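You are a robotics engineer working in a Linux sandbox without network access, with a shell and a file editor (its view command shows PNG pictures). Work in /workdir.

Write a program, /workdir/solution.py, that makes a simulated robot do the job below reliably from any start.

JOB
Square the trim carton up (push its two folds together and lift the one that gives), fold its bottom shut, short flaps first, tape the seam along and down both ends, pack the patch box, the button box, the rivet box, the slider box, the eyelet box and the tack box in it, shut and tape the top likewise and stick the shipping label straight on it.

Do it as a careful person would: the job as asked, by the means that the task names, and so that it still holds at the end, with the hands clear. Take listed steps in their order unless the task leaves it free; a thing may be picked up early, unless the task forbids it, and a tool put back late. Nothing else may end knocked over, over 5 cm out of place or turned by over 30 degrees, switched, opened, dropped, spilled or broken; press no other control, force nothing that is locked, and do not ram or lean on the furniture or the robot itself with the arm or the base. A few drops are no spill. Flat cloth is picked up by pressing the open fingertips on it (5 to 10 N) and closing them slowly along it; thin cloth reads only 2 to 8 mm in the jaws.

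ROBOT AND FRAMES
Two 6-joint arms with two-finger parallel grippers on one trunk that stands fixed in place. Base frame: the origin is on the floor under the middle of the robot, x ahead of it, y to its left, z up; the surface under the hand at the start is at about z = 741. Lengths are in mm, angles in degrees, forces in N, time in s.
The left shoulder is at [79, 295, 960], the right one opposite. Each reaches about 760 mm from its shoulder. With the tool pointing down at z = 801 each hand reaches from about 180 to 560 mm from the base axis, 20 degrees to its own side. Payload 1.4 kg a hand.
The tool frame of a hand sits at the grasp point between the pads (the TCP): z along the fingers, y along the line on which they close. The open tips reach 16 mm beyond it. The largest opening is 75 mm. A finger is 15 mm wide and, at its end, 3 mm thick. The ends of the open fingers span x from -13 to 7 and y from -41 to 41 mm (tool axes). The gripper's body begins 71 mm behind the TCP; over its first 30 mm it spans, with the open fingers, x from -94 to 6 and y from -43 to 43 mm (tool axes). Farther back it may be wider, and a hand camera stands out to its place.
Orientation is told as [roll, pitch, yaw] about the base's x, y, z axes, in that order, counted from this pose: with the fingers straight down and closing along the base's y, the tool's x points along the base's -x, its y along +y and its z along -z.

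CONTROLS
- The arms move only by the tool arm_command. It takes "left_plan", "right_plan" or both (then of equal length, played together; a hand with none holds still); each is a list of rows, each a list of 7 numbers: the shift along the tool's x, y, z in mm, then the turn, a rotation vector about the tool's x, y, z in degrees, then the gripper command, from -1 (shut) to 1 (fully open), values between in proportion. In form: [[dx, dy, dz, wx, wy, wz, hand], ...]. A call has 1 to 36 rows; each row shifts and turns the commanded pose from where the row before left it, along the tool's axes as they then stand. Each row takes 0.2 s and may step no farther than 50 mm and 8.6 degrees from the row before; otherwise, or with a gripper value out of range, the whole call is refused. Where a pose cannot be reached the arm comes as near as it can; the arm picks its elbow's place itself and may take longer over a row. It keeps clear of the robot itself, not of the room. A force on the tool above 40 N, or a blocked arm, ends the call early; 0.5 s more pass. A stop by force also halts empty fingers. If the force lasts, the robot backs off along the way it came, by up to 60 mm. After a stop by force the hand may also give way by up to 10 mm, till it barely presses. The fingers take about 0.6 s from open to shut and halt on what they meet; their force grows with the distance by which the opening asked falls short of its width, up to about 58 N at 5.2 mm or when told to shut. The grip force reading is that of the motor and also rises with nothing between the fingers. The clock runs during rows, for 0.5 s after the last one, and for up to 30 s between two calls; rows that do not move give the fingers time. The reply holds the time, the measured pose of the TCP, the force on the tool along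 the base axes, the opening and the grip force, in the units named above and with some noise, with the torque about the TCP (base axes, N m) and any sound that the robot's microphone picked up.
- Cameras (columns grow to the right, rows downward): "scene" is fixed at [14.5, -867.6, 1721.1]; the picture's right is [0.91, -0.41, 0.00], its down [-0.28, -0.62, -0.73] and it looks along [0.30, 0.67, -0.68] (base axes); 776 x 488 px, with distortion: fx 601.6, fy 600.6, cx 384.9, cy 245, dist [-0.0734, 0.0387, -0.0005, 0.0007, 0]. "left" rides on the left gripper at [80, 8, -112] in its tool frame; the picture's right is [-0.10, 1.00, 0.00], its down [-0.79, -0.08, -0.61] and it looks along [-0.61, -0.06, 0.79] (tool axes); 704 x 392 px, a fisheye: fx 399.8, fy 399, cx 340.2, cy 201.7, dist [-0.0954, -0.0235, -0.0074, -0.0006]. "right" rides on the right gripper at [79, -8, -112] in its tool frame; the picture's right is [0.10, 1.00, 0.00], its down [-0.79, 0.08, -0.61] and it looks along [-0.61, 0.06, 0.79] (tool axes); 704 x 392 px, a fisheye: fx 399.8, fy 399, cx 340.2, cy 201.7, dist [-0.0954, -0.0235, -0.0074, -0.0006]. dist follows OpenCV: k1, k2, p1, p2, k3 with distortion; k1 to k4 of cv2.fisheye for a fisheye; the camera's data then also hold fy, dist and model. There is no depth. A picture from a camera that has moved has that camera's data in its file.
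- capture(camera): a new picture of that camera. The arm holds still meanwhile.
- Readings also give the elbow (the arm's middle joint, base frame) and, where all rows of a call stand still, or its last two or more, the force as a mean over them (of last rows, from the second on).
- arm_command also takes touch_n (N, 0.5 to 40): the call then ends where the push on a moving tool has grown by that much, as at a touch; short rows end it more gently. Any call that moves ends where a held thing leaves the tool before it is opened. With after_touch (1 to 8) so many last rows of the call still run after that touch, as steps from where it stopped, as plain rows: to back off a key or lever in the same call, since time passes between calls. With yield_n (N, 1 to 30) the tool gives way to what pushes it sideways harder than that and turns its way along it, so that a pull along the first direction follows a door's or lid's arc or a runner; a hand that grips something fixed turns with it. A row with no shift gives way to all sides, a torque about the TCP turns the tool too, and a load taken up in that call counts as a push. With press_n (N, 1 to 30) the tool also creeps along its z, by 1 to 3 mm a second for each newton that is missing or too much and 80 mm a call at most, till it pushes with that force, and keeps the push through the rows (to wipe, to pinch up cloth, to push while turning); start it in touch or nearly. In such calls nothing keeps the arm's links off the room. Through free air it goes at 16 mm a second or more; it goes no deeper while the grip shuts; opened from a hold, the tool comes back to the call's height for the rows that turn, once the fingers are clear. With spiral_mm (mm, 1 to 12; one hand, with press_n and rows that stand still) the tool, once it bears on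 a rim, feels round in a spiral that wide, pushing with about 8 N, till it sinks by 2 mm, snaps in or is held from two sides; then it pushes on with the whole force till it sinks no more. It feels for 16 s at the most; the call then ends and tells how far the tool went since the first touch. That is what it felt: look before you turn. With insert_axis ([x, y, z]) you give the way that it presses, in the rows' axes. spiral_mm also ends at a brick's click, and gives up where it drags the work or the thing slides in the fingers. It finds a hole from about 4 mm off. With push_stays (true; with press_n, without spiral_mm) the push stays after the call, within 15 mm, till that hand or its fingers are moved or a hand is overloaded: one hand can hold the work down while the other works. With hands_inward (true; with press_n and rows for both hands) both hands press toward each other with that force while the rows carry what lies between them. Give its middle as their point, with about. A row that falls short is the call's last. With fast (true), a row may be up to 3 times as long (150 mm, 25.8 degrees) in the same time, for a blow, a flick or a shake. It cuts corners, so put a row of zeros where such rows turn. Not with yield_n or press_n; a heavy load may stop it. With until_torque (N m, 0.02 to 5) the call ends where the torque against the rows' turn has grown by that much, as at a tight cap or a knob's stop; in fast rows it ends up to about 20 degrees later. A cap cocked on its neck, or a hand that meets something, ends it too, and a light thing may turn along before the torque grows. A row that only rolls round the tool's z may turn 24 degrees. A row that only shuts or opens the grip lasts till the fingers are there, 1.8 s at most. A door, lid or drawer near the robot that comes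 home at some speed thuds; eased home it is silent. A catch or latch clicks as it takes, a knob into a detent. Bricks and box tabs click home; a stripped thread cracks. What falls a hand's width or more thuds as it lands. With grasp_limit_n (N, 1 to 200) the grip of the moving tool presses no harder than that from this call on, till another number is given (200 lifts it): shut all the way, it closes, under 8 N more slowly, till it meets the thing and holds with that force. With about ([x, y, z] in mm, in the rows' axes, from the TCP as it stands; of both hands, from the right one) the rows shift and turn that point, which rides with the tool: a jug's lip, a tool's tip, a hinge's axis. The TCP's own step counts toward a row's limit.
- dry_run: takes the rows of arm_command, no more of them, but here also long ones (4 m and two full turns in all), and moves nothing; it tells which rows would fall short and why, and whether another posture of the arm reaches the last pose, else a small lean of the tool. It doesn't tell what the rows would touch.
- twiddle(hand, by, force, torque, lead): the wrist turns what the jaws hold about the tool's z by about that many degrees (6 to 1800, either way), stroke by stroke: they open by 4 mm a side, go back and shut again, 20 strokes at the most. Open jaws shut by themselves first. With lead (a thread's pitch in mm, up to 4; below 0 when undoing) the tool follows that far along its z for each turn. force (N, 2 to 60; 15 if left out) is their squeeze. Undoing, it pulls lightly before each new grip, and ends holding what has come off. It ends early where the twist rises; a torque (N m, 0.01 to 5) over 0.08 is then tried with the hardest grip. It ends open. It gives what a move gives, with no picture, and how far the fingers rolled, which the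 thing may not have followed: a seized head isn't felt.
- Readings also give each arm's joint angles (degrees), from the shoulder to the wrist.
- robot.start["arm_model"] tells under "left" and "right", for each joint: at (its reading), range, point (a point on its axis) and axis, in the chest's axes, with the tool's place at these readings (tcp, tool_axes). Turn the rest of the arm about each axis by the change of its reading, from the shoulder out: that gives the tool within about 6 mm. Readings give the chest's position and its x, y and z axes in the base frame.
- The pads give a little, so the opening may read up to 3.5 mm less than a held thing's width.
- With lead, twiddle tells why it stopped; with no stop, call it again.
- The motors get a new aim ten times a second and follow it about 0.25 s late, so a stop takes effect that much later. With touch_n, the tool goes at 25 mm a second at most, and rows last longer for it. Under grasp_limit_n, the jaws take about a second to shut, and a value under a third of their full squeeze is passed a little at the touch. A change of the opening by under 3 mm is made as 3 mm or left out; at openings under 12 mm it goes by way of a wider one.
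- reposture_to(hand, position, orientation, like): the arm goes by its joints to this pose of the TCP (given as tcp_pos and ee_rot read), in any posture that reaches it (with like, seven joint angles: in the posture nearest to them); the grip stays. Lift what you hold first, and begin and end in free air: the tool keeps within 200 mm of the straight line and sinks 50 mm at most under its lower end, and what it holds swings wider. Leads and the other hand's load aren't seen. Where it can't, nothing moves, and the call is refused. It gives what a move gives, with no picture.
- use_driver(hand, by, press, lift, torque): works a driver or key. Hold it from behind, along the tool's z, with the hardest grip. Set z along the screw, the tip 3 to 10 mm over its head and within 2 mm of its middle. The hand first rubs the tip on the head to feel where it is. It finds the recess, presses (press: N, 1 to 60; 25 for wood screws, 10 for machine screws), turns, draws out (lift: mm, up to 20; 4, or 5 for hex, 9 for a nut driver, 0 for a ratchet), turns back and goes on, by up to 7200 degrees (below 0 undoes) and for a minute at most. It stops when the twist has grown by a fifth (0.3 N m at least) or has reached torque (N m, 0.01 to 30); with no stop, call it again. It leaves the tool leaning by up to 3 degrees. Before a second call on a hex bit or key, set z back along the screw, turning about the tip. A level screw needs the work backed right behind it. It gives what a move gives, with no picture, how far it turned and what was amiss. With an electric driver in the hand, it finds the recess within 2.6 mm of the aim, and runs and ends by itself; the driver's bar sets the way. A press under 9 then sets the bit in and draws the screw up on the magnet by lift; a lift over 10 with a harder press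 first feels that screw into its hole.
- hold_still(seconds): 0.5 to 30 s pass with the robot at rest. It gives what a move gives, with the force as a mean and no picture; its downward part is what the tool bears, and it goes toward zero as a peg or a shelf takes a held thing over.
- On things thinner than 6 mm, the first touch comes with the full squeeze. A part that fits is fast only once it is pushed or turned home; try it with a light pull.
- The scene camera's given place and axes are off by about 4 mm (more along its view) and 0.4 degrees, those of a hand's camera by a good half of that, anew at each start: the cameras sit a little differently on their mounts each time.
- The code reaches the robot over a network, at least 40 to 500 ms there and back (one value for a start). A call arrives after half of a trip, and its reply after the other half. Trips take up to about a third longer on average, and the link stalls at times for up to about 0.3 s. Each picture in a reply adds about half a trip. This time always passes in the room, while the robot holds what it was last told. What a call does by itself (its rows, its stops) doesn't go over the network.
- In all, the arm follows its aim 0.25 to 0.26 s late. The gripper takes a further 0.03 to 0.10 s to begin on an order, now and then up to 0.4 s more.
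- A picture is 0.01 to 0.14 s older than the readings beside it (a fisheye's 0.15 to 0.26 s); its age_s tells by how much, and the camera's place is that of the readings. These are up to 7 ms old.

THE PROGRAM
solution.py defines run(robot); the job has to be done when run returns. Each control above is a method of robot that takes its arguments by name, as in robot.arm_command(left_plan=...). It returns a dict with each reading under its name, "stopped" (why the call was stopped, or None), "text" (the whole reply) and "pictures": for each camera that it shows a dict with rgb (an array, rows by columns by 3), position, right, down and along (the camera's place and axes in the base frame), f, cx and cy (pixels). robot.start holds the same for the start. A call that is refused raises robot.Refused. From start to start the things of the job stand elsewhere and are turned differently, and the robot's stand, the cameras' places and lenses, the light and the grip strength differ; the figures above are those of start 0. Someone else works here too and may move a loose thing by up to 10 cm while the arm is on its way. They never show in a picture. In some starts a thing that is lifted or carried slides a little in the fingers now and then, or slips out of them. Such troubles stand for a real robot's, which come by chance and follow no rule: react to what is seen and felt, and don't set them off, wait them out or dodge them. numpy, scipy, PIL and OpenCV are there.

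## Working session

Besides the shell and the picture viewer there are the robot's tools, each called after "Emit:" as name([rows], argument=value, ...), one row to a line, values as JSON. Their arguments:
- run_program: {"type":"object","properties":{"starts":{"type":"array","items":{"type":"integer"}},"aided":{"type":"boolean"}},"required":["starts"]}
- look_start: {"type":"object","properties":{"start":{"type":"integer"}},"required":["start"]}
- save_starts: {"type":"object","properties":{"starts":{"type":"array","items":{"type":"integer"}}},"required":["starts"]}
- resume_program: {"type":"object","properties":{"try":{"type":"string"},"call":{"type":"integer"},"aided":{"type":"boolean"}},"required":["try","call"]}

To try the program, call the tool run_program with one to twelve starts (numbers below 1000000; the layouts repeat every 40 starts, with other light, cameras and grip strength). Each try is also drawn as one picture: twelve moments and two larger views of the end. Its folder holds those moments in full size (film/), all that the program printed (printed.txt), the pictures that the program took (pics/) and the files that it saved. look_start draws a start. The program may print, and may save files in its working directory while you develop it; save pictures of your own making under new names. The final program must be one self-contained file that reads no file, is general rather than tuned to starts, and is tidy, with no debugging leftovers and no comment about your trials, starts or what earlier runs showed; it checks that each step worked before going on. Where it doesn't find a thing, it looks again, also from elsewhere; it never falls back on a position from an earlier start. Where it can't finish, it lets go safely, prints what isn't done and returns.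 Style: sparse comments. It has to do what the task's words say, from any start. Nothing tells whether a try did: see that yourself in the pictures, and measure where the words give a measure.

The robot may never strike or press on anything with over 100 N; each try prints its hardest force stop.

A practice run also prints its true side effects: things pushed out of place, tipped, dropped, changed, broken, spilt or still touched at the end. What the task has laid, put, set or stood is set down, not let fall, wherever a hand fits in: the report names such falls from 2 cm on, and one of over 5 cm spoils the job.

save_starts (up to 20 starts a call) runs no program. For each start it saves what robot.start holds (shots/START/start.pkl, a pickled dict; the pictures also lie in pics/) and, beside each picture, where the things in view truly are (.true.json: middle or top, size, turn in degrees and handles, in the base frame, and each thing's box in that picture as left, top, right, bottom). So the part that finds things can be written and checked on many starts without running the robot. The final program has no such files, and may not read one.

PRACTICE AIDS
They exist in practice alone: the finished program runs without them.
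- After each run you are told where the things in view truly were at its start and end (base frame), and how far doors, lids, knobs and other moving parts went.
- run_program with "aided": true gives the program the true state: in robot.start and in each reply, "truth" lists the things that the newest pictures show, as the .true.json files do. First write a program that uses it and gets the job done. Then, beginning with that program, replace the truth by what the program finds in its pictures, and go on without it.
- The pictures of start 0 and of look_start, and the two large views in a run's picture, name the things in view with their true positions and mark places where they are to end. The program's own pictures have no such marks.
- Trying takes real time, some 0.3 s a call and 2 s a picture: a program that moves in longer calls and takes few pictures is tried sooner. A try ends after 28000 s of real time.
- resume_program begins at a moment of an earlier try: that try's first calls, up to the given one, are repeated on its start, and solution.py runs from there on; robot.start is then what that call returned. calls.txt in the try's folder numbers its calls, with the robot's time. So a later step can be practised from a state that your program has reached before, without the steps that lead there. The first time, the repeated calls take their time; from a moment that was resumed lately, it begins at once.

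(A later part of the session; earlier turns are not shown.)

```bash
cd /workdir && cat > src/e_grips.py <<'E'


# ---------------------------------------------------------------- how the hands meet the things

PAD = V(-3, 0, 8)
NO_LOAD = np.zeros((0, 4))


def box_grip(box, axis, flip, lean=0, twist=0, off=0):
    """The jaws close along the box's length (axis 0) or width (axis 1)."""
    centre, R, half = box
    side = np.cross(R[:, 2], turn(R[:, 2], twist) @ R[:, axis] * flip)
    H = axes(-R[:, 2] * cos(lean) - side * sin(lean), side)
    return centre + R[:, 2] * (half[2] - 9) + side * off - H @ PAD, H


def approach(pose, by=85, lift=65):
    return [pose, back(pose, by), raised(pose, lift)]


def holding(held, centre, R):
    """The hand's pose that brings a thing, given in the hand's frame, to a place."""
    H = R @ held[1].T
    return centre - H @ held[0], H


def in_hand(hand, centre, R):
    return hand[1].T @ (centre - hand[0]), hand[1].T @ R


def gun_grip(gun, flip):
    """Flip 1 has the camera over the handle's end; flip -1, the grip for taping, has it over the roll."""
    origin, G = gun
    tilt = 25 if flip > 0 else 20
    fingers, closing = V(sin(tilt), 0, -cos(tilt)), EY * flip
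    return origin + G @ V(-35, 0, -6), G @ np.column_stack([np.cross(closing, fingers), closing, fingers])


def gun_spheres(held):
    S = np.array([(x, 0, 0, 15) for x in range(-125, 0, 24)] + [(169, -24, z, 12) for z in (-17, 0, 17)]
                 + [(61 + 30 * cos(t), 32 + 30 * sin(t), z, 22) for t in range(0, 360, 60) for z in (-9, 9)]
                 + [(125, -10, z, 14) for z in (-16, 16)], float)
    return np.column_stack([S[:, :3] @ held[1].T + held[0], S[:, 3]])


def nip(carton):
    """A grip on the long flap that stands up on the robot's left."""
    return carton.hinge(2)[0] + carton.seam * 40 + EZ * 62, axes(-EZ * cos(40) - carton.seam * sin(40), carton.seam)


def fingertip_on_flap(carton, i, angle, radius, lean, gap, tilt, off=0):
    """The pose, and the point of the inner fingertip, that lie on flap i folded in by angle."""
    crease, out = carton.hinge(i)
    near = np.cross(EZ, out) * -np.sign(np.cross(EZ, out)[0])
    fingers, inward = -out * sin(lean) - EZ * cos(lean), -out * cos(lean) + EZ * sin(lean)
    R = axes(fingers * cos(tilt) - near * sin(tilt), near * cos(tilt) + fingers * sin(tilt))
    tip = V(7, (gap / 2 + 1) * np.sign(R[:, 1] @ inward), 16)
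    at = crease + (EZ * cos(angle) - out * sin(angle)) * radius + (out * cos(angle) + EZ * sin(angle)) * (BOARD + off)
    return (at - R @ tip, R, opening(gap)), tip


def fingertips_astride(carton, along, gap, up=0, aside=0):
    """The pose, and the point between the fingertips, with one finger on either side of the seam."""
    R = axes(-EZ * cos(35) - carton.seam * sin(35), carton.seam)
    tip = V(7, 0, 16)
    return (carton.top() + carton.seam * along + EZ * up - carton.across * aside - R @ tip, R, opening(gap)), tip


class Clamp:
    """The carton held between the shut fingertips of both hands, by its end walls (axis 0) or long walls (axis 1)."""

    def __init__(self, carton, axis, place, R):
        self.start, self.axis = carton, axis
        spin = rotvec(R @ carton.R.T)
        self.way = [carton.rested(carton.centre[:2] * (1 - f) + V(*place) * f, from_rotvec(spin * f) @ carton.R, 17)
                    for f in np.linspace(0, 1, 10)] + [carton.rested(place, R, -8)]
        centres, _, halves = zip(*carton.panels())
        self.hub = carton.R.T @ (np.average(centres, 0, [h[0] * h[1] for h in halves]) - carton.centre) + 12 * R[2]

    def hand(self, s, carton, camera, pitch, off=0):
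        """The pose, the way out of the wall and the touching point."""
        out = self.start.R[:, self.axis] * np.sign(self.start.R[1, self.axis]) * SIGN[s]
        along = unit(np.cross(out * SIGN[s], EZ)) * sin(pitch) - EZ * cos(pitch)
        out, along = (carton.R @ self.start.R.T @ v for v in (out, along))
        H = axes(along * cos(35) - out * sin(35), np.cross(along, out) * SIGN[s] * camera)
        tip = TIP + EY * 3 * np.sign(-H[:, 1] @ out)
        at = carton.centre + carton.R @ self.hub + out * ((LONG, SHORT)[self.axis] + BOARD + off)
        return (at - H @ tip, H, SHUT), out, tip

    def options(self, s):
        stages = [(self.start, 35), (self.start, 0), *((c, 0) for c in self.way[1::2] + self.way[-1:]), (self.way[-1], 35)]
        for how in ((camera, pitch) for camera in (-1, 1) for pitch in range(80, -51, -5)):
            yield how, [self.hand(s, carton, *how, off)[0] for carton, off in stages]
E
cat > src/f_job.py <<'E'


# ---------------------------------------------------------------- the job

# Joint angles, left and right, that show the table from many sides and tell the arms' errors apart.
LOOKS = (((2, -1, 94, 75, 90, 2), (46, 2, 116, 31, 116, 22)), ((6, 29, 59, 77, 79, -35), (39, 29, 78, 53, 109, 11)),
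         ((5, 40, 67, 75, 84, -85), (48, 1, 121, 12, 109, -11)), ((-14, 17, 134, -49, 57, -55), (6, 14, 129, 17, 25, 79)),
         ((-15, 16, 112, 63, 37, -49), (8, 35, 83, 46, 52, -64)), ((46, 32, 86, 61, 132, 66), (-16, 29, 123, -42, 33, 80)),
         ((33, 2, 128, 11, 111, 47), (-15, 14, 119, 6, 56, -57)), ((45, 13, 104, 2, 133, -23), (1, 12, 85, 64, 103, 31)),
         ((41, 11, 109, 46, 127, -95), (-34, 8, 84, 75, 89, -3)), ((34, -11, 96, 71, 83, -16), (34, -11, 96, 71, 83, -16)))
WATCH = V(*LOOKS[-1][0])

# Angle, radius, lean, jaw gap, torque and slope of the push, as the fingertips follow a flap.
SHORT_FOLD = ((0, 68, 60, 75, 60, 75), (15, 68, 58, 75, 220, 60), (30, 68, 52, 75, 300, 45), (45, 66, 45, 75, 340, 33),
              (60, 64, 38, 75, 360, 20), (75, 62, 33, 75, 380, 10), (90, 61, 30, 75, 400, 0), (105, 60, 28, 73, 420, 0),
              (120, 60, 26, 62, 440, 0), (135, 60, 24, 50, 400, 0), (146, 60, 22, 40, 350, 0))
LONG_FOLD = tuple((angle, 70, 50 - angle * 2 / 9, 0, 0, 45) for angle in np.arange(0, 91, 7.5))

# Across the seam and height of each box's inner lower edge, and its roll while it is set down.
# Two stacks in the middle leave the short flaps room to be bent in.
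SLOTS = dict(zip(BOXES, ((-12, 0, 14), (7, 0, 4), (-15, 36, 8), (9, 34, 4), (-16, 66, 5), (10, 64, 4))))


class Job:
    def __init__(self, robot):
        self.arms = Arms(robot)
        self.carton = self.gun = self.gun_home = self.gun_held = self.label = self.table = None
        self.boxes, self.aside = {}, 0.0

    def place(self, x, y):
        """A spot of the work area, which follows the table sideways."""
        return V(x, y + self.aside)

    # ------------------------------------------------------------ looking

    def survey(self):
        arms = self.arms
        arms.room["unknown"] = [block((500, 0, 760), (350, 700, 75)), block((760, 0, 860), (140, 400, 140))]
        views = []
        for left, right in LOOKS:
            arms.travel(left=V(*left), right=V(*right), grip=OPEN, still=2, margin=20)
            views += [arms.picture(s) for s in SIDES]
        arms.correct(fit_errors(arms.nominal, views))
        for view in views:
            view.p, view.R = camera_pose(arms.nominal[view.side], view, arms.error[view.side])
        self.table = Table(views)
        self.expect(find_flat_carton(views))
        self.label, self.gun = find_label(views), find_gun(views)
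        self.boxes = {name: find_box(views, name) for name in BOXES}
        self.aside = float(np.clip(0.35 * (self.label[0][1] + 410), -40, 45))
        del arms.room["unknown"]
        arms.room.update(feeder=[feeder_block(self.label)], gun=gun_blocks(*self.gun), leaflet=self.table.leaflet)
        self.mind_boxes()

    def expect(self, carton):
        self.carton = carton
        self.arms.room["carton"] = carton.panels()

    def watch(self, sides=SIDES):
        """Looks at the carton from above and takes over where and how it stands."""
        self.arms.travel(grip=OPEN, still=2, **{s: WATCH for s in sides})
        self.expect(fit_carton([self.arms.picture(s) for s in sides], self.carton))
        return self.carton

    def mind_boxes(self, but=None):
        self.arms.room["boxes"] = [box for name, box in self.boxes.items() if name != but]

    # ------------------------------------------------------------ squaring and moving the carton

    def square_up(self):
        arms, carton = self.arms, self.carton
        right, far = -carton.seam, -carton.end
        pivot = V(*carton.centre[:2], TABLE + 1) + right * (LONG - SHORT)

        def finger(s, u, h, roll, push=0.0, down=0.0, pitch=0, point=TIP):
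            R = turn(far, roll) @ axes(-EZ, -far) @ turn(EY, pitch)
            return arms.bend(s, (pivot + right * u + EZ * h - R @ point, R, SHUT), -right * push - EZ * down, point)

        def stop(push, down=6):
            return finger("left", -2 * LONG - 3, 2, -50, -push, down)

        def arc(angle, roll, pitch, force, slope):
            radius, point = (2 * SHORT + 2, V(-3, 6.5, -6)) if angle < 120 else (150, TIP)
            return finger("right", radius * cos(angle), radius * sin(angle) + 2, roll, force * cos(slope), force * sin(slope), pitch, point)

        def span():
            return norm(arms.point("left", TIP) - arms.point("right", TIP))

        left_out, right_out = -2 * LONG - 20, 2 * SHORT + 20
        arms.travel(left=finger("left", left_out, 45, -50), right=finger("right", right_out, 45, 45), grip=SHUT, margin=20)
        arms.go(left=finger("left", left_out, 1, -50, 0, 3), right=finger("right", right_out, 1, 45, 0, 2), step=15)
        note("down", self, pivot, right)
        arms.go(left=stop(2), right=finger("right", 2 * SHORT - 14, 1, 47, 3, 1), step=8)
        note("in", self, pivot, right)
        arms.go(left=stop(6), right=finger("right", 2 * SHORT - 14, 45, 47, 6), step=8)
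        note("up", self, pivot, right)
        flat = span()
        for push in range(9, 34, 3):
            arms.go(left=stop(push), right=finger("right", 2 * SHORT - 14, 50, 47, push), step=5)
            note("push %d span %.1f" % (push, span() - flat), self, pivot, right)
            if span() < flat - 7:
                break
        pivot += right * ((arms.point("left", TIP) - pivot) @ right + 2 * LONG + 3)
        arms.room.pop("carton")
        for angle, roll, pitch in ((30, 32, 0), (45, 18, 0), (60, 6, -5), (75, -5, -10), (90, -15, -15), (102, -25, -20), (112, -30, -25)):
            arms.go(left=stop(4), right=arc(angle, roll, pitch, 5, max(-roll - 9, -10 if angle < 90 else 45)), step=8)
            note("arc %d" % angle, self, pivot, right)
        arms.go(left=[finger("left", -2 * LONG - 50, 22, -62), finger("left", -2 * LONG - 170, 130, -45)], step=25)
        arms.go(right=[arc(angle, -25, -25, force, 70) for angle, force in ((122, 7), (134, 9))], step=8)
        note("over", self, pivot, right)
        arms.go(right=arc(134, -25, -25, 9, 70), rows=8)
        arms.go(right=[arc(122, -20, -25, 0, 0), arc(110, -20, -25, -2, 0), arc(90, -15, -25, -4, 0),
                       finger("right", 70, 200, -10, pitch=-25)], step=14)
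        self.expect(Carton(carton.centre, carton.R, 90).rested(pivot - right * LONG, carton.R))
        self.watch()

    def clamp(self, axis, place, R):
        """The carry with the best grips of both hands, and the least room that it leaves."""
        arms, clamp = self.arms, Clamp(self.carton, axis, place, R)
        walls, grips = arms.room.pop("carton"), arms.grip
        arms.grip = dict.fromkeys(SIDES, SHUT)
        rooms, clamp.how = zip(*(arms.easiest(s, clamp.options(s)) for s in SIDES))
        arms.room["carton"], arms.grip = walls, grips
        note("clamp %s %s" % (np.round(rooms), clamp.how))
        return min(rooms), clamp

    def carry(self, clamp):
        arms = self.arms

        def poses(stages):
            hands = {s: [(clamp.hand(s, carton, *how, off), force) for carton, off, force in stages] for s, how in zip(SIDES, clamp.how)}
            return {s: [arms.bend(s, pose, (EZ * 0.055 - out) * force, tip) for (pose, out, tip), force in hands[s]] for s in SIDES}

        arms.travel(grip=SHUT, **{s: way[0] for s, way in poses([(clamp.start, 35, 0)]).items()})
        del arms.room["carton"]
        arms.go(step=10, **poses([(clamp.start, 0, 0), (clamp.start, 0, 10)]))
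        arms.go(step=14, **poses([(carton, 0, 10) for carton in clamp.way]))
        arms.go(step=12, **poses([(clamp.way[-1], 0, 0), (clamp.way[-1], 35, 0)]))
        self.expect(self.carton.rested(clamp.way[-1].centre, clamp.way[-1].R))
        self.watch()

    def bring(self, place, R):
        """Carries the carton to a place between both hands."""
        room, clamp = self.clamp(0, place, R)
        if room < 3:
            raise Failed("the hands cannot carry the carton from where it is")
        self.carry(clamp)

    def tip_over(self, place):
        """A quarter turn away from the robot."""
        self.bring(place, np.round(turn(EY, 90) @ self.carton.R))

    def stand_on_its_top(self):
        self.bring(self.place(435, 0), lying(0))
        self.tip_over(self.place(400, 10))

    def turn_over(self):
        if self.carton.yaw > 47:
            self.carry(self.clamp(1, self.place(420, -30), upright(42))[1])
        self.bring(self.place(435, 0), upright(0))
        self.tip_over(self.place(420, 15))
        self.tip_over(self.place(392, 30))
        self.expect(self.carton.other_end())

    def slide(self, place, yaw):
        """Slides the open carton by a long flap."""
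        arms, carton = self.arms, self.carton
        way = [carton.rested(carton.centre[:2] * (1 - f) + place * f, upright(carton.yaw * (1 - f) + yaw * f)) for f in np.linspace(0, 1, 9)]
        arms.travel(left=back(nip(carton), 75), grip=opening(45))
        arms.go(left=nip(carton), step=20)
        arms.jaws("left", SHUT, grasp_limit_n=200)
        del arms.room["carton"]
        arms.go(left=[nip(c) for c in way[1:]], step=15)
        arms.reach("left", nip(way[-1]), 2, tolerance=4)
        arms.jaws("left", opening(45))
        arms.go(left=back(arms.cmd["left"], 80))
        self.expect(way[-1])
        self.watch()

    # ------------------------------------------------------------ folding

    def fold(self, flaps, tilts, plan, away):
        """Each hand folds one flap, pushing as much harder as the flap lags."""
        arms, carton = self.arms, self.carton
        flaps, tilts, extra = dict(zip(SIDES, flaps)), dict(zip(SIDES, tilts)), dict.fromkeys(SIDES, 0.5)
        arms.travel(grip=opening(plan[0][3]), **{s: fingertip_on_flap(carton, flaps[s], *plan[0][:4], tilts[s], 28)[0] for s in SIDES})
        del arms.room["carton"]
        for angle, radius, lean, gap, torque, slope in plan:
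            aims, pushes = {}, {}
            for s in SIDES:
                out = carton.hinge(flaps[s])[1]
                pose, tip = fingertip_on_flap(carton, flaps[s], angle, radius, lean, gap, tilts[s])
                normal = -out * cos(angle - 4) - EZ * sin(angle - 4)
                force = (-out * sin(slope) - EZ * cos(slope)) * torque / (radius * sin(angle + slope)) + normal * extra[s]
                aims[s], pushes[s] = arms.bend(s, pose, force, tip), (tip, normal, force)
            arms.go(step=9, **aims)
            for s, (tip, normal, force) in pushes.items():
                extra[s] = float(np.clip(extra[s] + 0.75 * (arms.force(s, tip) - force) @ normal, 0, 13 - torque / radius))
            note("fold %d extra %.1f %.1f" % (angle, *extra.values()), self)
        arms.go(step=12, **{s: [fingertip_on_flap(carton, flaps[s], *row[:4], tilts[s], row[4])[0] for row in away] for s in SIDES})

    def fold_short_flaps(self):
        if abs(self.carton.yaw) > 18:
            self.slide(self.place(400, 10), 0)
        self.fold((1, 3), (14, 14), SHORT_FOLD, ((120, 60, 26, 70, 0), (90, 61, 30, 75, 0), (60, 64, 38, 75, 0), (30, 120, 50, 75, 0)))
        self.carton.flaps[[1, 3]] = 92
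        self.expect(self.carton)
        self.watch()

    def fold_long_flaps(self):
        self.slide(self.place(405, -55), 50)
        self.fold((0, 2), (32, 10), LONG_FOLD, ((70, 68, 35, 0, 0), (45, 68, 35, 0, 0), (30, 80, 35, 0, 30)))
        self.carton.flaps[[0, 2]] = 48
        self.expect(self.carton)
        self.watch()
E
cat > src/g_tape.py <<'E'

    # ------------------------------------------------------------ the tape gun

    def take_gun(self, flip):
        arms = self.arms
        arms.travel(right=back(gun_grip(self.gun, flip), 90), grip=opening(60), still=2)
        self.gun = fit_gun([arms.picture("right")], self.gun)
        pose = gun_grip(self.gun, flip)
        del arms.room["gun"]
        arms.reach("right", back(pose, 35), 2, 20)
        arms.reach("right", pose, 2)
        arms.jaws("right", SHUT, grasp_limit_n=200)
        self.gun_held = in_hand(pose, *self.gun)
        arms.load["right"] = gun_spheres(self.gun_held)
        arms.weight["right"] = 4.4, self.gun_held[0] + self.gun_held[1] @ V(45, 15, 0)
        arms.go(right=raised(pose, 80), step=15)
        note("gun w %.1f" % arms.width("right"))

    def put_gun(self, gun):
        arms = self.arms
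        pose = holding(self.gun_held, *gun)
        arms.travel(right=raised(pose, 70), speed=0.7)
        arms.go(right=raised(pose, 3), step=12)
        arms.weight["right"] = 0.0, np.zeros(3)
        arms.go(right=pose, rows=4)
        arms.jaws("right", opening(60))
        arms.load["right"], self.gun_held = NO_LOAD, None
        arms.go(right=[back(pose, 90)] * 3)
        self.gun = fit_gun([arms.picture("right")], gun)
        arms.room["gun"] = gun_blocks(*self.gun)

    def ready_gun(self):
        """Lays the gun down turned, so that it can be taken in the grip for taping."""
        arms = self.arms
        del arms.room["gun"]
        spots = []
        for x, y, yaw in sorted(itertools.product(range(290, 391, 20), range(-620, -419, 20), (50, 60, 70, 80, 90)),
                                key=lambda s: math.hypot(s[0] - 330, (s[1] + 520 - self.aside) / 2) + abs(s[2] - 60)):
            gun = V(x, y, GUN_HEIGHT) + rz(yaw) @ EX * 35, rz(yaw)
            corners = footprint(gun_blocks(*gun))
            if (self.table.holds(corners) and distance(corners, arms.room["feeder"]) > 25 and corners[:, 1].max() < self.aside - 270
                    and min(arms.ease("right", approach(gun_grip(gun, flip), 90, 80)) for flip in (1, -1)) > 6):
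                spots.append(gun)
                break
        arms.room["gun"] = gun_blocks(*self.gun)
        if not spots:
            raise Failed("there is no room to regrip the tape gun")
        self.take_gun(1)
        self.gun_home = self.gun
        self.put_gun(spots[0])

    def return_gun(self):
        self.take_gun(1)
        self.put_gun(self.gun_home)

    def tape(self):
        """Up the far end, along the seam and down the near end, while the left hand holds the flaps down."""
        arms, carton = self.arms, self.carton
        seam, across = carton.seam, carton.across
        rest = self.gun
        self.take_gun(-1)
        roller = self.gun_held[0] + self.gun_held[1] @ ROLLER
        trim = np.zeros(3)

        def astride(along, gap, up=0, aside=0, force=0):
            pose, tip = fingertips_astride(carton, along, gap, up, aside)
            return arms.bend("left", pose, -EZ * force, tip)

        def beside(force, off=0):
            pose, tip = fingertip_on_flap(carton, 0, 90, 34, 35, 0, 30, off)
            return arms.bend("left", pose, -EZ * force, tip)

        def gun(along, up, lean, push=0, lift=0):
            ahead, roll_side = -EZ * cos(lean) - seam * sin(lean), EZ * sin(lean) - seam * cos(lean)
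            G = np.column_stack([ahead, roll_side, np.cross(ahead, roll_side)])
            at = carton.top() + seam * along + EZ * up + trim
            return arms.bend("right", holding(self.gun_held, at - G @ ROLLER, G), seam * push + EZ * lift, roller)

        def roll(*rows, free=(across,)):
            for row in rows:
                arms.go(right=gun(*row), step=8)
                miss = carton.top() + seam * row[0] + EZ * row[1] - arms.point("right", roller)
                trim[:] += 0.6 * sum(axis * (miss @ axis) for axis in free)
                note("roll %s" % (row,), self, roller=roller)

        arms.travel(left=astride(50, 72, 85), grip=opening(72))
        carton.flaps[[0, 2]] = 90
        del arms.room["carton"]
        arms.go(left=[astride(50, gap, up, 0, force) for up, gap, force in ((50, 72, 2), (35, 62, 12), (18, 52, 15), (0, 48, 17))], step=10)
        self.expect(carton)
        arms.travel(right=gun(-140, 35, -3), speed=0.7, still=2)
        note("over the seam", self, roller=roller, cams=("left",))
        arms.go(right=[gun(-175, 25, -3), gun(-175, -45, -3)], step=15)
        roll((-155, -50, -3), free=(across, EZ))
        roll((-138, -50, -3, 2), (-136, -50, -3, 5), free=(across, EZ))
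        roll((-136, -30, -3, 5, 1), (-136, -12, -2, 5, 1), (-136, -6, -1, 1.5, 1), (-135, 10, 1, 1, 0), (-122, 13, 3, 1, -2),
             (-110, 12, 4, 1, -7), (-80, 12, 6, 1, -8), (-45, 12, 7, 1, -9), (-10, 12, 8, 1, -9))
        arms.go(left=[astride(60, 48, 12), astride(50, 0, 20, 52), beside(0, 12), beside(16)], step=12)
        roll((30, 12, 15, 1, -7), (65, 12, 24, 1, -7), (95, 12, 33, 1, -6), (115, 12, 40, 1, -6), (122, 12, 44, 0, -5),
             (128, 9, 45, 0, -3), (133, 0, 46, 0, -2), (134, -6, 46, -2, -2), *((134, up, 46, -6, -2) for up in (-6, -22, -38, -54)))
        arms.go(right=[gun(*row) for row in ((134, -54, 46), (150, -54, 42), (165, -54, 35), (180, -54, 30), (175, -10, 25),
                                             (160, 70, 25), (160, 150, 15))], step=10)
        arms.go(left=beside(0, 60))
        self.put_gun(rest)
        self.watch()
E
cat > src/h_boxes.py <<'E'

    # ------------------------------------------------------------ the boxes

    def packing_grip(self, box):
        return self.arms.easiest("left", [(how, approach(box_grip(box, *how))) for how in ((1, 1, 0, 0, -10), (1, -1, 0, 0, -10))])

    def pick(self, s, name, how):
        """Picks a box up; returns its pose in the hand."""
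        arms = self.arms
        self.mind_boxes()
        arms.travel(grip=OPEN, still=2, **{s: back(box_grip(self.boxes[name], *how), 85)})
        box = self.boxes[name] = fit_box([arms.picture(s)], name, self.boxes[name])
        self.mind_boxes(name)
        pose = box_grip(box, *how)
        arms.reach(s, back(pose, 30), 3, 20)
        arms.reach(s, pose)
        arms.jaws(s, SHUT, grasp_limit_n=14)
        width = arms.jaws(s, SHUT)
        centre, R = in_hand(arms.pose(s), box[0], rz(how[3]) @ box[1])
        held = centre * V(1, 0, 1), R
        arms.load[s] = np.array([[*held[0] + R @ ((box[2] - 14) * V(i, j, -1)), 16] for i in (1, -1) for j in (1, -1)])
        arms.go(step=20, **{s: raised(arms.cmd[s], 65)})
        note("picked %s %s w %.1f %.1f" % (name, how, width, arms.width(s)))
        del self.boxes[name]
        return held

    def shift_box(self, name, keep_free):
        """Moves a box to a free spot, best to one from which it can be packed."""
        arms, box = self.arms, self.boxes[name]
        self.mind_boxes(name)
        others = np.array([b[0][:2] for b in arms.room["boxes"]] + [(0, 0)])
        grips = [(axis, flip, lean, twist) for twist in (0, 15, -15, 30, -30) for lean in (0, 15, 25, 35, 42) for axis in (1, 0)
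                 for flip in (1, -1) if axis or (not twist and BOXES[name][0] <= 60)]
        grid = [V(x, y) for x in range(270, 641, 20) for y in range(-40, 561, 20)]
        grid = [p for p in grid if self.table.holds(p + V((1, 1), (1, -1), (-1, 1), (-1, -1)) * 38) and norm(p - box[0][:2]) > 30
                and distance([V(*p, TABLE + 15)], arms.room["carton"] + arms.room["leaflet"]) > 55]

        def merit(spot):
            return min(np.linalg.norm(others - spot, axis=1).min(), 100) - abs(norm(spot - V(60, 300)) - 370) / 6 - abs(spot[1] - 380) / 20

        for s in SIDES:
            spots = sorted((p for p in grid if not keep_free(p)), key=merit)[:-13:-1] if s == "left" else \
                sorted((p for p in grid if norm(p - V(60, -300)) < 650), key=merit)[:-13:-1]
            for how in grips:
                if arms.ease(s, approach(box_grip(box, *how)), 7) < 8:
                    continue
                for spot in spots:
                    goals = [box_at(name, *spot, yaw) for yaw in range(0, 360, 15)]
                    rooms = [arms.ease(s, approach(box_grip(goal, *how), 70), 7) for goal in goals]
                    ranked = [(min(room, max(self.packing_grip(goal)[0], 7.5)), k) for k, (room, goal) in enumerate(zip(rooms, goals)) if room > 8]
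                    if ranked:
                        note("shift %s %s %s from %s to %s room %.0f" % (name, s, how, box[0][:2], spot, max(ranked)[0]))
                        return self.set_down(s, name, self.pick(s, name, how), goals[max(ranked)[1]])
        raise Failed("the %s cannot be reached" % name)

    def set_down(self, s, name, held, goal):
        arms = self.arms
        pose = holding(held, *goal[:2])
        arms.travel(**{s: raised(pose, 65)})
        arms.reach(s, raised(pose, -2), step=20)
        arms.jaws(s, OPEN)
        arms.load[s] = NO_LOAD
        arms.go(**{s: [back(arms.cmd[s], 70)] * 3})
        self.boxes[name] = fit_box([arms.picture(s)], name, goal)
        self.mind_boxes()
        if s == "right":
            arms.travel(right=PARK)

    def in_the_way(self, spot):
        x, y = spot[0], spot[1] - self.aside
        return y < 190 or (x < 590 and y < 285)

    def clear_work_area(self):
        self.arms.travel(right=PARK)
        for _ in range(12):
            names = [name for name, box in self.boxes.items() if self.in_the_way(box[0])]
            if not names:
                return
            self.shift_box(min(names, key=lambda name: self.boxes[name][0][0]), self.in_the_way)
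        raise Failed("the boxes stay in the way")

    def pack(self, name):
        arms, carton = self.arms, self.carton
        self.mind_boxes(name)
        if self.packing_grip(self.boxes[name])[0] < 6:
            self.shift_box(name, lambda spot: spot[1] - self.aside < 240)
            self.mind_boxes(name)
        held = self.pick("left", name, self.packing_grip(self.boxes[name])[1])
        side, height, roll = SLOTS[name]
        half, out = BOXES[name] / 2, np.sign(side)
        floor = V(*carton.centre[:2], TABLE + 4)

        def over_slot(up):
            tilt, R = turn(carton.seam, roll * out), carton.R
            R = R @ rz(180) if holding(held, floor, R)[1][:, 0] @ carton.seam < 0 else R
            return holding(held, floor + EZ * (height + up) + carton.across * side + tilt @ (carton.across * out * half[1] + EZ * half[2]), tilt @ R)

        way = [(floor + EZ * z - carton.seam * (10 + 1.7 * tip) + carton.across * 6, axes(-EZ * cos(tip) - carton.seam * sin(tip), carton.seam))
               for z, tip in ((240, 14), (160, 0), (85 + height * 0.9, 0))]
        arms.travel(left=way[0])
        arms.go(left=way[1:], step=25)
        arms.reach("left", over_slot(40), 3, tolerance=2)
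        arms.reach("left", over_slot(-1))
        arms.jaws("left", opening(2 * half[1] + 7))
        arms.load["left"] = NO_LOAD
        arms.reach("left", back(over_slot(0), 28))
        arms.go(left=way[:0:-1], step=25)
        note("packed", self, cams=("left",))
        arms.go(left=way[0])

    def pack_all(self):
        self.slide(self.place(400, 30), -15)
        self.arms.travel(right=PARK)
        for name in BOXES:
            self.pack(name)
        self.watch()
E
python3 - <<'E'
s=open('/workdir/src/a_math.py').read()
s=s.replace("import math\n","import itertools\nimport math\n\n").replace("import numpy as np\nimport cv2\n","import cv2\nimport numpy as np\n")
s=s.replace("def V(*a):\n    return np.array(a, float)","def V(*a):\n    return np.array(a, float)")
open('/workdir/src/a_math.py','w').write(s)
s=open('/workdir/src/b_shapes.py').read()
s+='''

def footprint(blocks):
    """The corners of level blocks, halfway up."""
    return np.array([centre + R @ (half * V(i, j, 0)) for centre, R, half in blocks for i in (1, -1) for j in (1, -1)])


def distance(points, blocks):
    return min((np.linalg.norm(np.maximum(np.abs((np.asarray(points) - centre) @ R) - half, 0), axis=1).min()
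                for centre, R, half in blocks), default=999)
'''
open('/workdir/src/b_shapes.py','w').write(s)
s=open('/workdir/src/c_calib.py').read()
s=s.replace("    return errors(x), float(np.median(np.abs(misses(x))))","    note(\"calibration: %d pairs, median miss %.2f px\" % (len(pairs), np.median(np.abs(misses(x)))))\n    return errors(x)")
open('/workdir/src/c_calib.py','w').write(s)
E
```

```text
(no output)
```

```bash
cd /workdir && cat > src/z_run.py <<'E'


def steps(job):
    return (("look the table over", job.survey), ("make room for the carton", job.clear_work_area),
            ("square the carton up", job.square_up), ("stand it bottom up", job.stand_on_its_top),
            ("get the tape gun ready", job.ready_gun), ("fold the short bottom flaps", job.fold_short_flaps),
            ("fold the long bottom flaps", job.fold_long_flaps), ("tape the bottom", job.tape), ("turn the carton over", job.turn_over),
            ("pack the boxes", job.pack_all), ("fold the short top flaps", job.fold_short_flaps),
            ("fold the long top flaps", job.fold_long_flaps), ("tape the top", job.tape), ("put the tape gun back", job.return_gun))
E
python3 - <<'E'
old=open('/workdir/devlib.py').read()
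tc=old[old.index('def true_carton'):old.index('def see(')]
tail=old[old.index('MODEL = '):]
new='''

# ======== dev only
import json, pickle, base64, traceback, time as _time
np.set_printoptions(suppress=True, linewidth=200, precision=1)
_LOG = open("log.txt", "w")
_print = print
def print(*a):
    _print(*a, file=_LOG, flush=True)
def I(v):
    return ",".join("%d" % round(x) for x in np.ravel(v))
KNOWN = ("taken","stopped","text","pictures","truth","time_s","chest position","chest axes")
REC = None
def freeze(job):
    a = job.arms
    d = {k: (type(v).__name__, dict(vars(v))) if type(v).__name__ in ("Carton", "Table") else ("", v) for k, v in vars(job).items() if k != "arms"}
    return base64.b64encode(pickle.dumps((d, a.error, a.weight, a.load, a.room, a.slack))).decode()
def thaw(job, text):
    a = job.arms; fixed = a.room["fixed"]
    d, a.error, a.weight, a.load, a.room, a.slack = pickle.loads(base64.b64decode(text)); a.room["fixed"] = fixed
    for k, (cls, v) in d.items():
        if cls: o = object.__new__(globals()[cls]); o.__dict__.update(v); v = o
        setattr(job, k, v)
class Rec:
    def __init__(self, r):
        global REC; REC = self
        self._r, self.n, self.job = r, RESUME["n"] if RESUME else 0, None
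        self.start, self.Refused = r.start, r.Refused
        self.mock = hasattr(type(r), "mock"); self.heard = []
        self.f = open("state.txt", "w"); self.cur = {t["name"]: t for t in r.start.get("truth", [])}; self.truth = dict(self.cur)
        if RESUME: self.start.update({k: v for k, v in RESUME["last"].items() if k not in r.start})
        self.start.setdefault("arm_model", MODEL); self.start.setdefault("chest position", [0, 0, 960])
    def write(self, out={}, stopped=(), step=None):
        a = self.job.arms
        cmd = {s: [a.sent[s][0].tolist(), a.sent[s][1].tolist()] for s in SIDES}
        for s in stopped: cmd[s] = [out[s + "_tcp_pos"], rpy(*out[s + "_ee_rot"]).tolist()]
        last = {k: v for k, v in {**a.last, **out}.items() if k.startswith(SIDES) or k == "time_s"}
        if not self.mock: self.f.write(json.dumps({"n": self.n, "step": step, "cmd": cmd, "grip": a.grip, "last": last, "job": freeze(self.job)}) + "\\n"); self.f.flush()
    def __getattr__(self, name):
        def call(**kw):
            out = getattr(self._r, name)(**kw); self.n += 1
            if name == "capture": self.cur = {t["name"]: t for t in out.get("truth", [])}; self.truth.update(self.cur)
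            if out.get("stopped"): print("  STOP #%d" % self.n, out["stopped"][:150])
            for k in out:
                if k not in KNOWN and not k.startswith(SIDES) and out[k] != "rip": print("  KEY #%d" % self.n, k, str(out[k])[:200])
            self.write(out, [s for s in SIDES if out.get("stopped") and s + "_plan" in kw])
            return out
        return call
def mkjob(robot):
    r = Rec(robot); job = r.job = Job(r); a = job.arms
    if r.mock: robot.a, robot.rec = a, r
    if RESUME:
        a.sent = {s: (np.array(v[0]), np.array(v[1])) for s, v in RESUME["cmd"].items()}; a.grip = RESUME["grip"]
        if "job" in RESUME: thaw(job, RESUME["job"])
        else: a.error, a.weight, a.load, _ = pickle.loads(base64.b64decode(RESUME["mem"]))["_arms"]
        a.correct(a.error)
    return job
def play(job, first, last=99):
    for k, (what, step) in enumerate(steps(job)):
        if first <= k <= last:
            t = _time.time(); step(); REC.write(step=k)
            print("== %d %s: call %d, t=%.0f (real %.0f)" % (k, what, REC.n, job.arms.last["time_s"], _time.time() - t))
_picture = Arms.picture
def picture(self, camera):
    cam = _picture(self, camera); cam.truth, cam.n = dict(REC.cur), REC.n; return cam
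Arms.picture = picture
def keep(kind, views, *args):
    if REC.mock: return
    vs = [{**vars(v), "rgb": cv2.imencode(".png", v.rgb)[1]} for v in views]
    args = [("Carton", vars(x)) if isinstance(x, Carton) else x for x in args]
    pickle.dump((kind, [{k: x for k, x in v.items() if k in ("rgb","p","R","f","c","k","fish","h","w","side","joints","mount","robot","truth","n")} for v in vs], args), open("see_%03d_%s.pkl" % (REC.n, kind), "wb"))
def seen(views):
    return {n: t for v in views for n, t in v.truth.items()}
def note(text, job=None, *frame, roller=None, cams=()):
    if job and not REC.mock:
        a = job.arms; C = job.carton
        if frame:
            pivot, right = frame
            for s in SIDES: P = a.point(s, TIP) - pivot; F = a.force(s, TIP); text += " | %s u%d h%d F %d,%d" % (s[0], P @ right, P[2], F @ right, F[2])
        if roller is not None:
            text += " at %s F %s w %.1f" % (I((a.point("right", roller) - C.top()) @ C.R), I(a.force("right", roller) @ C.R), a.width("right"))
        for c in cams: keep("note", [a.picture(c)], text, C, job.gun_held)
        if SPY and not cams: a.picture("scene")
        if cams or SPY:
            K = true_carton(REC.cur, C); text += "  >" + (show(K) if K else "?")
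            if text.startswith("packed"): text += "".join("\\n     %s %s %s" % (n, I((V(*t["centre"]) - K.centre) @ K.R), t["tilt"]) for n, t in REC.cur.items() if n in BOXES and n not in job.boxes and K)
    print("#%d" % REC.n, text)
SPY = False
''' + tc.replace('return "C %s yaw %.0f e3 %s shear %.0f flaps %s | %s" % (I(C.centre), math.degrees(math.atan2(-C.R[0, 0], C.R[1, 0])), I(C.R[:, 2] * 100), C.shear, I(C.flaps[:4]), I(C.flaps[4:]))','return "C %s yaw %.0f up %s sh %.0f fl %s|%s" % (I(C.centre), C.yaw, I(C.R[2] * 100), C.shear, I(C.flaps[:4]), I(C.flaps[4:]))') + '''
def level(C):
    up = np.argmax(np.abs(C.R[2])); axis = np.cross(C.R[:, up] * np.sign(C.R[2, up]), EZ)
    R = from_rotvec(np.degrees(axis)) @ C.R
    return Carton(C.centre, R, C.shear, C.flaps)
LAYOUT = dict(edge=[560,677,569,472,425,655,533,518,504,598,562,554,457,612,497,432,482,500,587,475], foot=[685,660,730,680,660,770,690,690,630,640,700,585,675,745,615,665,640,680,655,655],
  label=[(613,-339),(567,-272),(538,-352),(643,-463),(528,-514),(582,-309),(523,-462),(516,-414),(450,-415),(571,-299),(529,-416),(449,-405),(498,-456),(558,-303),(450,-465),(540,-513),(483,-465),(671,-459),(516,-362),(580,-399)])
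class TrueTable:
    def __init__(self, views):
        T = seen(views); keep("survey", views)
        k = int(np.argmin(np.linalg.norm(V(*LAYOUT["label"]) - T["shipping label"]["centre"][:2], axis=1)))
        self.edge = LAYOUT["edge"][k] - 12
        self.leaflet = [block((LAYOUT["foot"][k] + 100 + 28 * i, self.edge - 590, TABLE + 40 + 80 * i), (100, 220, 40)) for i in range(3)]
    def holds(self, P): return bool(P[:, 1].max() < self.edge and P[:, 0].min() > 235 and P[:, 1].min() > self.edge - 1330)
def true_fit_carton(views, guess):
    keep("carton", views, guess)
    C = guess if REC.mock else true_carton(seen(views), guess)
    if C is None: print("   carton not seen"); return guess
    if not REC.mock: print("   #%d" % REC.n, show(C), " off", I(C.centre - guess.centre), "%.0f" % (C.yaw - guess.yaw))
    return level(C)
def true_find_flat_carton(views):
    T = seen(views); t = T.get("trim carton") or {"centre": [415, -97, 743], "yaw": -113}; R = lying(t["yaw"] + 90)
    C = Carton((0, 0, 0), R, 2).rested(V(*t["centre"]) - R[:, 0] * SHORT, R)
    return C if REC.mock else level(true_carton(T, C))
def true_find_label(views):
    t = seen(views)["shipping label"]; return V(*t["centre"]), rz(wrap(t["yaw"] + 90, 180) + 180)
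def true_find_gun(views, guess=None):
    T = seen(views); t = T.get("red tape gun")
    if t is None and guess: print("   gun not seen"); return guess
    if t is None: t = {"yaw": -5, "handles": [[T["shipping label"]["centre"][0] * 0.6 + 70, max(-670, T["shipping label"]["centre"][1] - 200), 769]]}
    G = rz(t["yaw"]); out = V(*t["handles"][0]) + G @ V(65, 0, 0), G
    if not REC.mock: print("   gun", I(out[0]), t["yaw"], t.get("tilt"), guess and I(out[0] - guess[0]))
    return out
def true_fit_gun(views, guess):
    keep("gun", views, guess); return guess if REC.mock else true_find_gun(views, guess)
def true_find_box(views, name):
    t = seen(views)[name]; return box_at(name, *t["centre"][:2], t["yaw"])
def true_fit_box(views, name, guess):
    keep("box", views, name, guess); t = seen(views).get(name)
    if REC.mock or not t: return guess
    yaw = heading(guess[1][:, 0]); out = box_at(name, *t["centre"][:2], yaw + wrap(t["yaw"] - yaw, 180))
    print("   %s off %s %.0f tilt %s" % (name, I(out[0] - guess[0]), wrap(t["yaw"] - yaw, 180), t["tilt"])); return out
if STUBS:
    Table = TrueTable; Table.__name__ = "Table"
    for _n in "fit_carton find_flat_carton find_label find_gun fit_gun find_box fit_box".split(): globals()[_n] = globals()["true_" + _n]
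''' + tail
open('/workdir/devlib.py','w').write(new)

m=open('/workdir/mk.py').read()
m=m.replace('''    d = glob.glob("/workdir/runs/%03d_*" % int(sys.argv[2]))[0]
    R = [x for x in map(json.loads, open(d + "/state.txt")) if x["n"] == int(sys.argv[3])][0]
    R.pop("truth", None)
''','''    d = glob.glob("/workdir/runs/%s*" % sys.argv[2])[0]
    key = ("step", int(sys.argv[3][1:])) if sys.argv[3][0] == "s" else ("n", int(sys.argv[3]))
    R = [x for x in map(json.loads, open(d + "/state.txt")) if x.get(key[0]) == key[1]][-1]
    R.pop("truth", None); print("resume", d.split("/")[-1], R["n"]); os.environ.setdefault("S", str(int(d.split("start")[-1]) % 20))
''')
m=m.replace('''"\\nRESUME = %r\\n" % R''','''"\\nRESUME = %r\\nSTUBS = %r\\n" % (R, not os.environ.get("SEE"))''')
m=m.replace('open("solution.py", "w").write(src)','''if not os.environ.get("DRY"): open("solution.py", "w").write(src)
if os.environ.get("NOMOCK"): compile(src, "s", "exec"); sys.exit()''')
m=m.replace('os.chdir("tmp")','os.makedirs("tmp/mock%s" % os.environ.get("S", ""), exist_ok=True); os.chdir("tmp/mock%s" % os.environ.get("S", ""))\nopen("built.py", "w").write(src)')
m=m.replace('"/workdir/solution.py", "exec"','os.getcwd() + "/built.py", "exec"')
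m=m.replace('''exec(compile(src, os.getcwd() + "/built.py", "exec"), M)''','''exec(compile(src, os.getcwd() + "/built.py", "exec"), M)
M["fit_errors"] = lambda kin, views: {s: M["np"].zeros(15) for s in M["SIDES"]}
if os.environ.get("SEE"): exec("Table = TrueTable\\nfor _n in 'fit_carton find_flat_carton find_label find_gun fit_gun find_box fit_box'.split(): globals()[_n] = globals()['true_' + _n]", M)
ZONE = []''')
m=m.replace('''    def capture(s, camera): return {"pictures": s.start["pictures"]}''','''    def capture(s, camera): return {"pictures": s.start["pictures"], "truth": [t for c in ("scene", "left", "right") for t in json.load(open("/workdir/shots/%s/pics/000_%s.true.json" % (os.environ.get("S", "7"), c)))["things"]]}''')
m=m.replace('''            for h in plans:
                P, r = B[h]
''','''            for h in plans:
                P, r = B[h]
                ZONE.extend((s.rec.n, *x[:2], t) for x, t in zip(P[:-2], r) if x[2] - t < 790)
''')
m=m.replace('''print("".join(l for l in open("log.txt") if l.startswith("!") or os.environ.get("V")))''','''np.save("zone.npy", np.array(ZONE))
print("".join(l for l in open("log.txt") if l.startswith(("!", "==")) or os.environ.get("V")))''')
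m=m.replace('''"".join(traceback.format_exc().splitlines(True)[-13:])''','''"".join(l for l in traceback.format_exc().splitlines(True)[-19:] if "^^" not in l and "~~" not in l).replace(os.getcwd(), "")''')
open('/workdir/mk.py','w').write(m)
E
cat > t1.py <<'E'
def run(robot):
    play(mkjob(robot), 0)
E
time V=1 DRY=1 S=7 python3 mk.py t1.py | grep -v -E "^#[0-9]+ (fold|roll|arc|push)" | cut -c1-170
```

```text
after call 77   File "/built.py", line 1365, in run
    play(mkjob(robot), 0)
  File "/built.py", line 1251, in play
    t = _time.time(); step(); REC.write(step=k)
  File "/built.py", line 1141, in clear_work_area
    self.shift_box(min(names, key=lambda name: self.boxes[name][0][0]), self.in_the_way)
  File "/built.py", line 1115, in shift_box
    return self.set_down(s, name, self.pick(s, name, how), goals[max(ranked)[1]])
  File "/built.py", line 1121, in set_down
    arms.travel(**{s: raised(pose, 65)})
  File "/built.py", line 450, in travel
    raise Failed("no free way for the arm")
Failed: no free way for the arm

== 0 look the table over: call 30, t=43 (real 1)
#31 shift button box left (1, -1, 0, 0) from [359. 185.] to [410. 440.] room 31
! #38 l:load-fixed0=6
#38 picked button box (1, -1, 0, 0) w 0.0 0.0
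! #40 l:load-fixed0=-4
! #41 l:load-fixed0=-4
#43 shift patch box right (1, -1, 42, -15) from [633.  15.] to [430. 220.] room 31
! #50 r:load-fixed0=0
#50 picked patch box (1, -1, 42, -15) w 0.0 0.0
! #52 r:load-fixed0=-1
! #53 r:load-fixed0=-1
#56 shift patch box left (1, 1, 0, 0) from [430. 220.] to [450. 300.] room 29
! #64 l:load-fixed0=5
#64 picked patch box (1, 1, 0, 0) w 0.0 0.0
! #66 l:load-fixed0=-4
! #67 l:load-fixed0=-4
#69 shift eyelet box right (0, 1, 35, 0) from [ 635. -131.] to [410. 200.] room 18
! #77 r:load-fixed0=1
#77 picked eyelet box (0, 1, 35, 0) w 0.0 0.0

real	0m13.476s
user	0m13.328s
sys	0m0.124s
```

```bash
cd /workdir && python3 - <<'E'
s=open('src/h_boxes.py').read()
s=s.replace('''        self.mind_boxes()
        arms.travel(grip=OPEN, still=2, **{s: back''','''        self.mind_boxes()
        self.park(OTHER[s])
        arms.travel(grip=OPEN, still=2, **{s: back''')
s=s.replace('''        self.mind_boxes()
        if s == "right":
            arms.travel(right=PARK)
''','''        self.mind_boxes()
''')
s=s.replace('''        self.arms.travel(right=PARK)
        for _ in range(12)''','''        for _ in range(12)''').replace('''        self.arms.travel(right=PARK)
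        for name in BOXES''','''        for name in BOXES''')
open('src/h_boxes.py','w').write(s)
s=open('src/f_job.py').read()
s=s.replace('''    def mind_boxes(''','''    def park(self, s):
        if np.abs(self.arms.aim(s) - PARK).max() > 5:
            self.arms.travel(**{s: PARK})

    def mind_boxes(''')
open('src/f_job.py','w').write(s)
m=open('mk.py').read()
m=m.replace('''if lab(h, k) != "finger" or g != "carton":''','''if (lab(h, k) != "finger" or g != "carton") and (lab(h, k), g, j) not in (("load", "fixed", 0), ("finger", "fixed", 0)):''')
open('mk.py','w').write(m)
E
time V=1 DRY=1 S=7 python3 mk.py t1.py | grep -v -E "^#[0-9]+ (fold|roll|arc|push|picked|packed)" | cut -c1-170
```

```text
after call 280 Traceback (most recent call last):
  File "/workdir/mk.py", line 76, in <module>
    m = Mock(); M["run"](m); print("mock ok, %.0f s (cpu %.0f)" % (m.t, time.time() - t0))
  File "/built.py", line 1366, in run
    play(mkjob(robot), 0)
  File "/built.py", line 1252, in play
    t = _time.time(); step(); REC.write(step=k)
  File "/built.py", line 1178, in pack_all
    self.pack(name)
  File "/built.py", line 1164, in pack
    arms.travel(left=way[0])
  File "/built.py", line 440, in travel
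    raise Failed("a pose is out of reach")
Failed: a pose is out of reach

== 0 look the table over: call 30, t=43 (real 1)
#30 shift button box left (1, -1, 0, 0) from [359. 185.] to [410. 440.] room 31
#43 shift patch box right (1, -1, 42, -15) from [633.  15.] to [430. 220.] room 31
#56 shift patch box left (1, 1, 0, 0) from [430. 220.] to [450. 300.] room 29
#69 shift eyelet box right (0, 1, 35, 0) from [ 635. -131.] to [410. 200.] room 18
#83 shift eyelet box left (1, -1, 0, 0) from [410. 200.] to [510. 380.] room 22
== 1 make room for the carton: call 96, t=165 (real 13)
#98 down
#99 in
#100 up
#110 over
== 2 square the carton up: call 115, t=206 (real 1)
#115 clamp [53. 51.] ((-1, 20), (-1, 15))
#122 clamp [6. 7.] ((-1, 70), (-1, 70))
== 3 stand it bottom up: call 129, t=245 (real 8)
#136 gun w 0.0
== 4 get the tape gun ready: call 142, t=269 (real 0)
== 5 fold the short bottom flaps: call 158, t=295 (real 0)
! #162 body/finger=1 arm/body=-37
! #163 arm/body=-43
! #164 arm/body=-43
! #165 arm/body=-31 wrist/finger=-24 finger/finger=-20
! #166 body/finger=-18 finger/finger=0
== 6 fold the long bottom flaps: call 186, t=342 (real 1)
#193 gun w 0.0
#196 over the seam
! #199 r:load-carton3=-10
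! #200 r:load-carton3=-16 r:load-carton4=-2 r:load-carton6=-13 r:load-carton7=-12
! #201 r:load-carton3=-17 r:load-carton4=-11 r:load-carton6=-14 r:load-carton7=-16
! #202 r:load-carton3=6 r:load-carton4=-10 r:load-carton6=-11 r:load-carton7=-6
! #203 r:load-carton4=-2 r:load-carton6=-1 r:load-carton7=2 r:load-carton3=-4
! #204 r:load-carton3=-12 r:load-carton4=-3 r:load-carton6=-4 r:load-carton7=-8
! #205 r:load-carton3=-11 r:load-carton4=1 r:load-carton6=-2 r:load-carton7=-6
! #206 r:load-carton3=2 r:load-carton6=-14 r:load-carton7=-14 r:load-carton2=-5
! #207 r:load-carton2=-6 r:load-carton3=-6 r:load-carton6=-15 r:load-carton7=-12
! #208 r:load-carton2=-2 r:load-carton3=0 r:load-carton6=-22 r:load-carton7=-19 r:load-carton4=6
! #209 r:load-carton2=0 r:load-carton4=-5 r:load-carton6=-22 r:load-carton7=-19 arm/finger=11
! #210 arm/finger=8 arm/body=-9 finger/load=3 body/load=2
! #211 r:load-carton4=-13 r:load-carton6=-22 r:load-carton7=-14 r:load-carton5=-6
! #212 r:load-carton4=-6 r:load-carton5=-10 r:load-carton6=-5
! #213 r:load-carton4=-14 r:load-carton5=-14 r:load-carton6=-14 r:load-carton1=-3
! #214 r:load-carton1=-12 r:load-carton4=-7 r:load-carton5=-4 r:load-carton6=-4
! #215 r:load-carton1=-8 r:load-carton5=2 r:load-carton6=7
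! #216 r:load-carton1=-8 r:load-carton4=2 r:load-carton5=-3 r:load-carton6=1
! #217 r:load-carton1=-5 r:load-carton4=4 r:load-carton5=-1 r:load-carton6=3
! #218 r:load-carton1=-11 r:load-carton4=-1 r:load-carton5=-6 r:load-carton6=-2
! #219 r:load-carton1=7 r:load-carton4=1 r:load-carton5=-12 r:load-carton6=-12
! #220 r:load-carton5=-12 r:load-carton6=-12 r:load-carton4=1
! #221 r:load-carton4=-9 r:load-carton5=-4 r:load-carton6=-6
! #222 r:load-carton4=-14 r:load-carton5=-14 r:load-carton6=-14
! #223 r:load-carton1=-14 r:load-carton4=-3 r:load-carton5=-10 r:load-carton6=-6 cam/load=-2 arm/load=18
! #224 cam/load=3
! #225 cam/load=8
== 7 tape the bottom: call 234, t=453 (real 1)
#234 clamp [33. 35.] ((-1, 45), (-1, -35))
#241 clamp [29. 28.] ((-1, 0), (-1, 50))
#248 clamp [13. 13.] ((-1, 70), (-1, 70))
#255 clamp [9. 9.] ((-1, 65), (-1, 65))
== 8 turn the carton over: call 262, t=529 (real 14)

real	0m41.034s
user	0m41.001s
sys	0m0.062s
```

```bash
cd /workdir && cat > tmp/q1.py <<'E'
exec(open('dev2.py').read())
a=arms(7); a.kin['left'].lim=a.kin['left'].lim+V(-20,20)
for place in ((400,30),(389,27),(380,45),(385,75),(400,-10),(370,0),(420,75)):
  for yaw in (-15,):
    C=Carton((*place,793),upright(yaw)); floor=V(*place,745); out=[]
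    for z,tip,fw in ((240,14,0),(235,20,0),(235,18,10),(200,12,6),(160,0,0),(160,6,3),(145,0,0),(110,0,0)):
        R=axes(-EZ*cos(tip)-C.seam*sin(tip)-C.across*sin(fw),C.seam)
        q=a.solve('left',floor+EZ*z-C.seam*(10+1.7*tip)+C.across*6,R)
        out.append('%d/%d/%d:%s'%(z,tip,fw,'-' if q is None else '%.0f'%(88-q[3])))
    print(place,yaw,*out)
E
python3 tmp/q1.py
```

```text
(400, 30) -15 240/14/0:2 235/20/0:8 235/18/10:24 200/12/6:21 160/0/0:13 160/6/3:22 145/0/0:17 110/0/0:24
(389, 27) -15 240/14/0:4 235/20/0:10 235/18/10:25 200/12/6:22 160/0/0:14 160/6/3:23 145/0/0:18 110/0/0:25
(380, 45) -15 240/14/0:7 235/20/0:13 235/18/10:26 200/12/6:25 160/0/0:18 160/6/3:25 145/0/0:21 110/0/0:28
(385, 75) -15 240/14/0:9 235/20/0:14 235/18/10:27 200/12/6:26 160/0/0:20 160/6/3:27 145/0/0:23 110/0/0:30
(400, -10) -15 240/14/0:- 235/20/0:1 235/18/10:20 200/12/6:17 160/0/0:6 160/6/3:16 145/0/0:9 110/0/0:17
(370, 0) -15 240/14/0:3 235/20/0:10 235/18/10:25 200/12/6:22 160/0/0:13 160/6/3:22 145/0/0:16 110/0/0:23
(420, 75) -15 240/14/0:3 235/20/0:8 235/18/10:24 200/12/6:22 160/0/0:16 160/6/3:24 145/0/0:19 110/0/0:26
```

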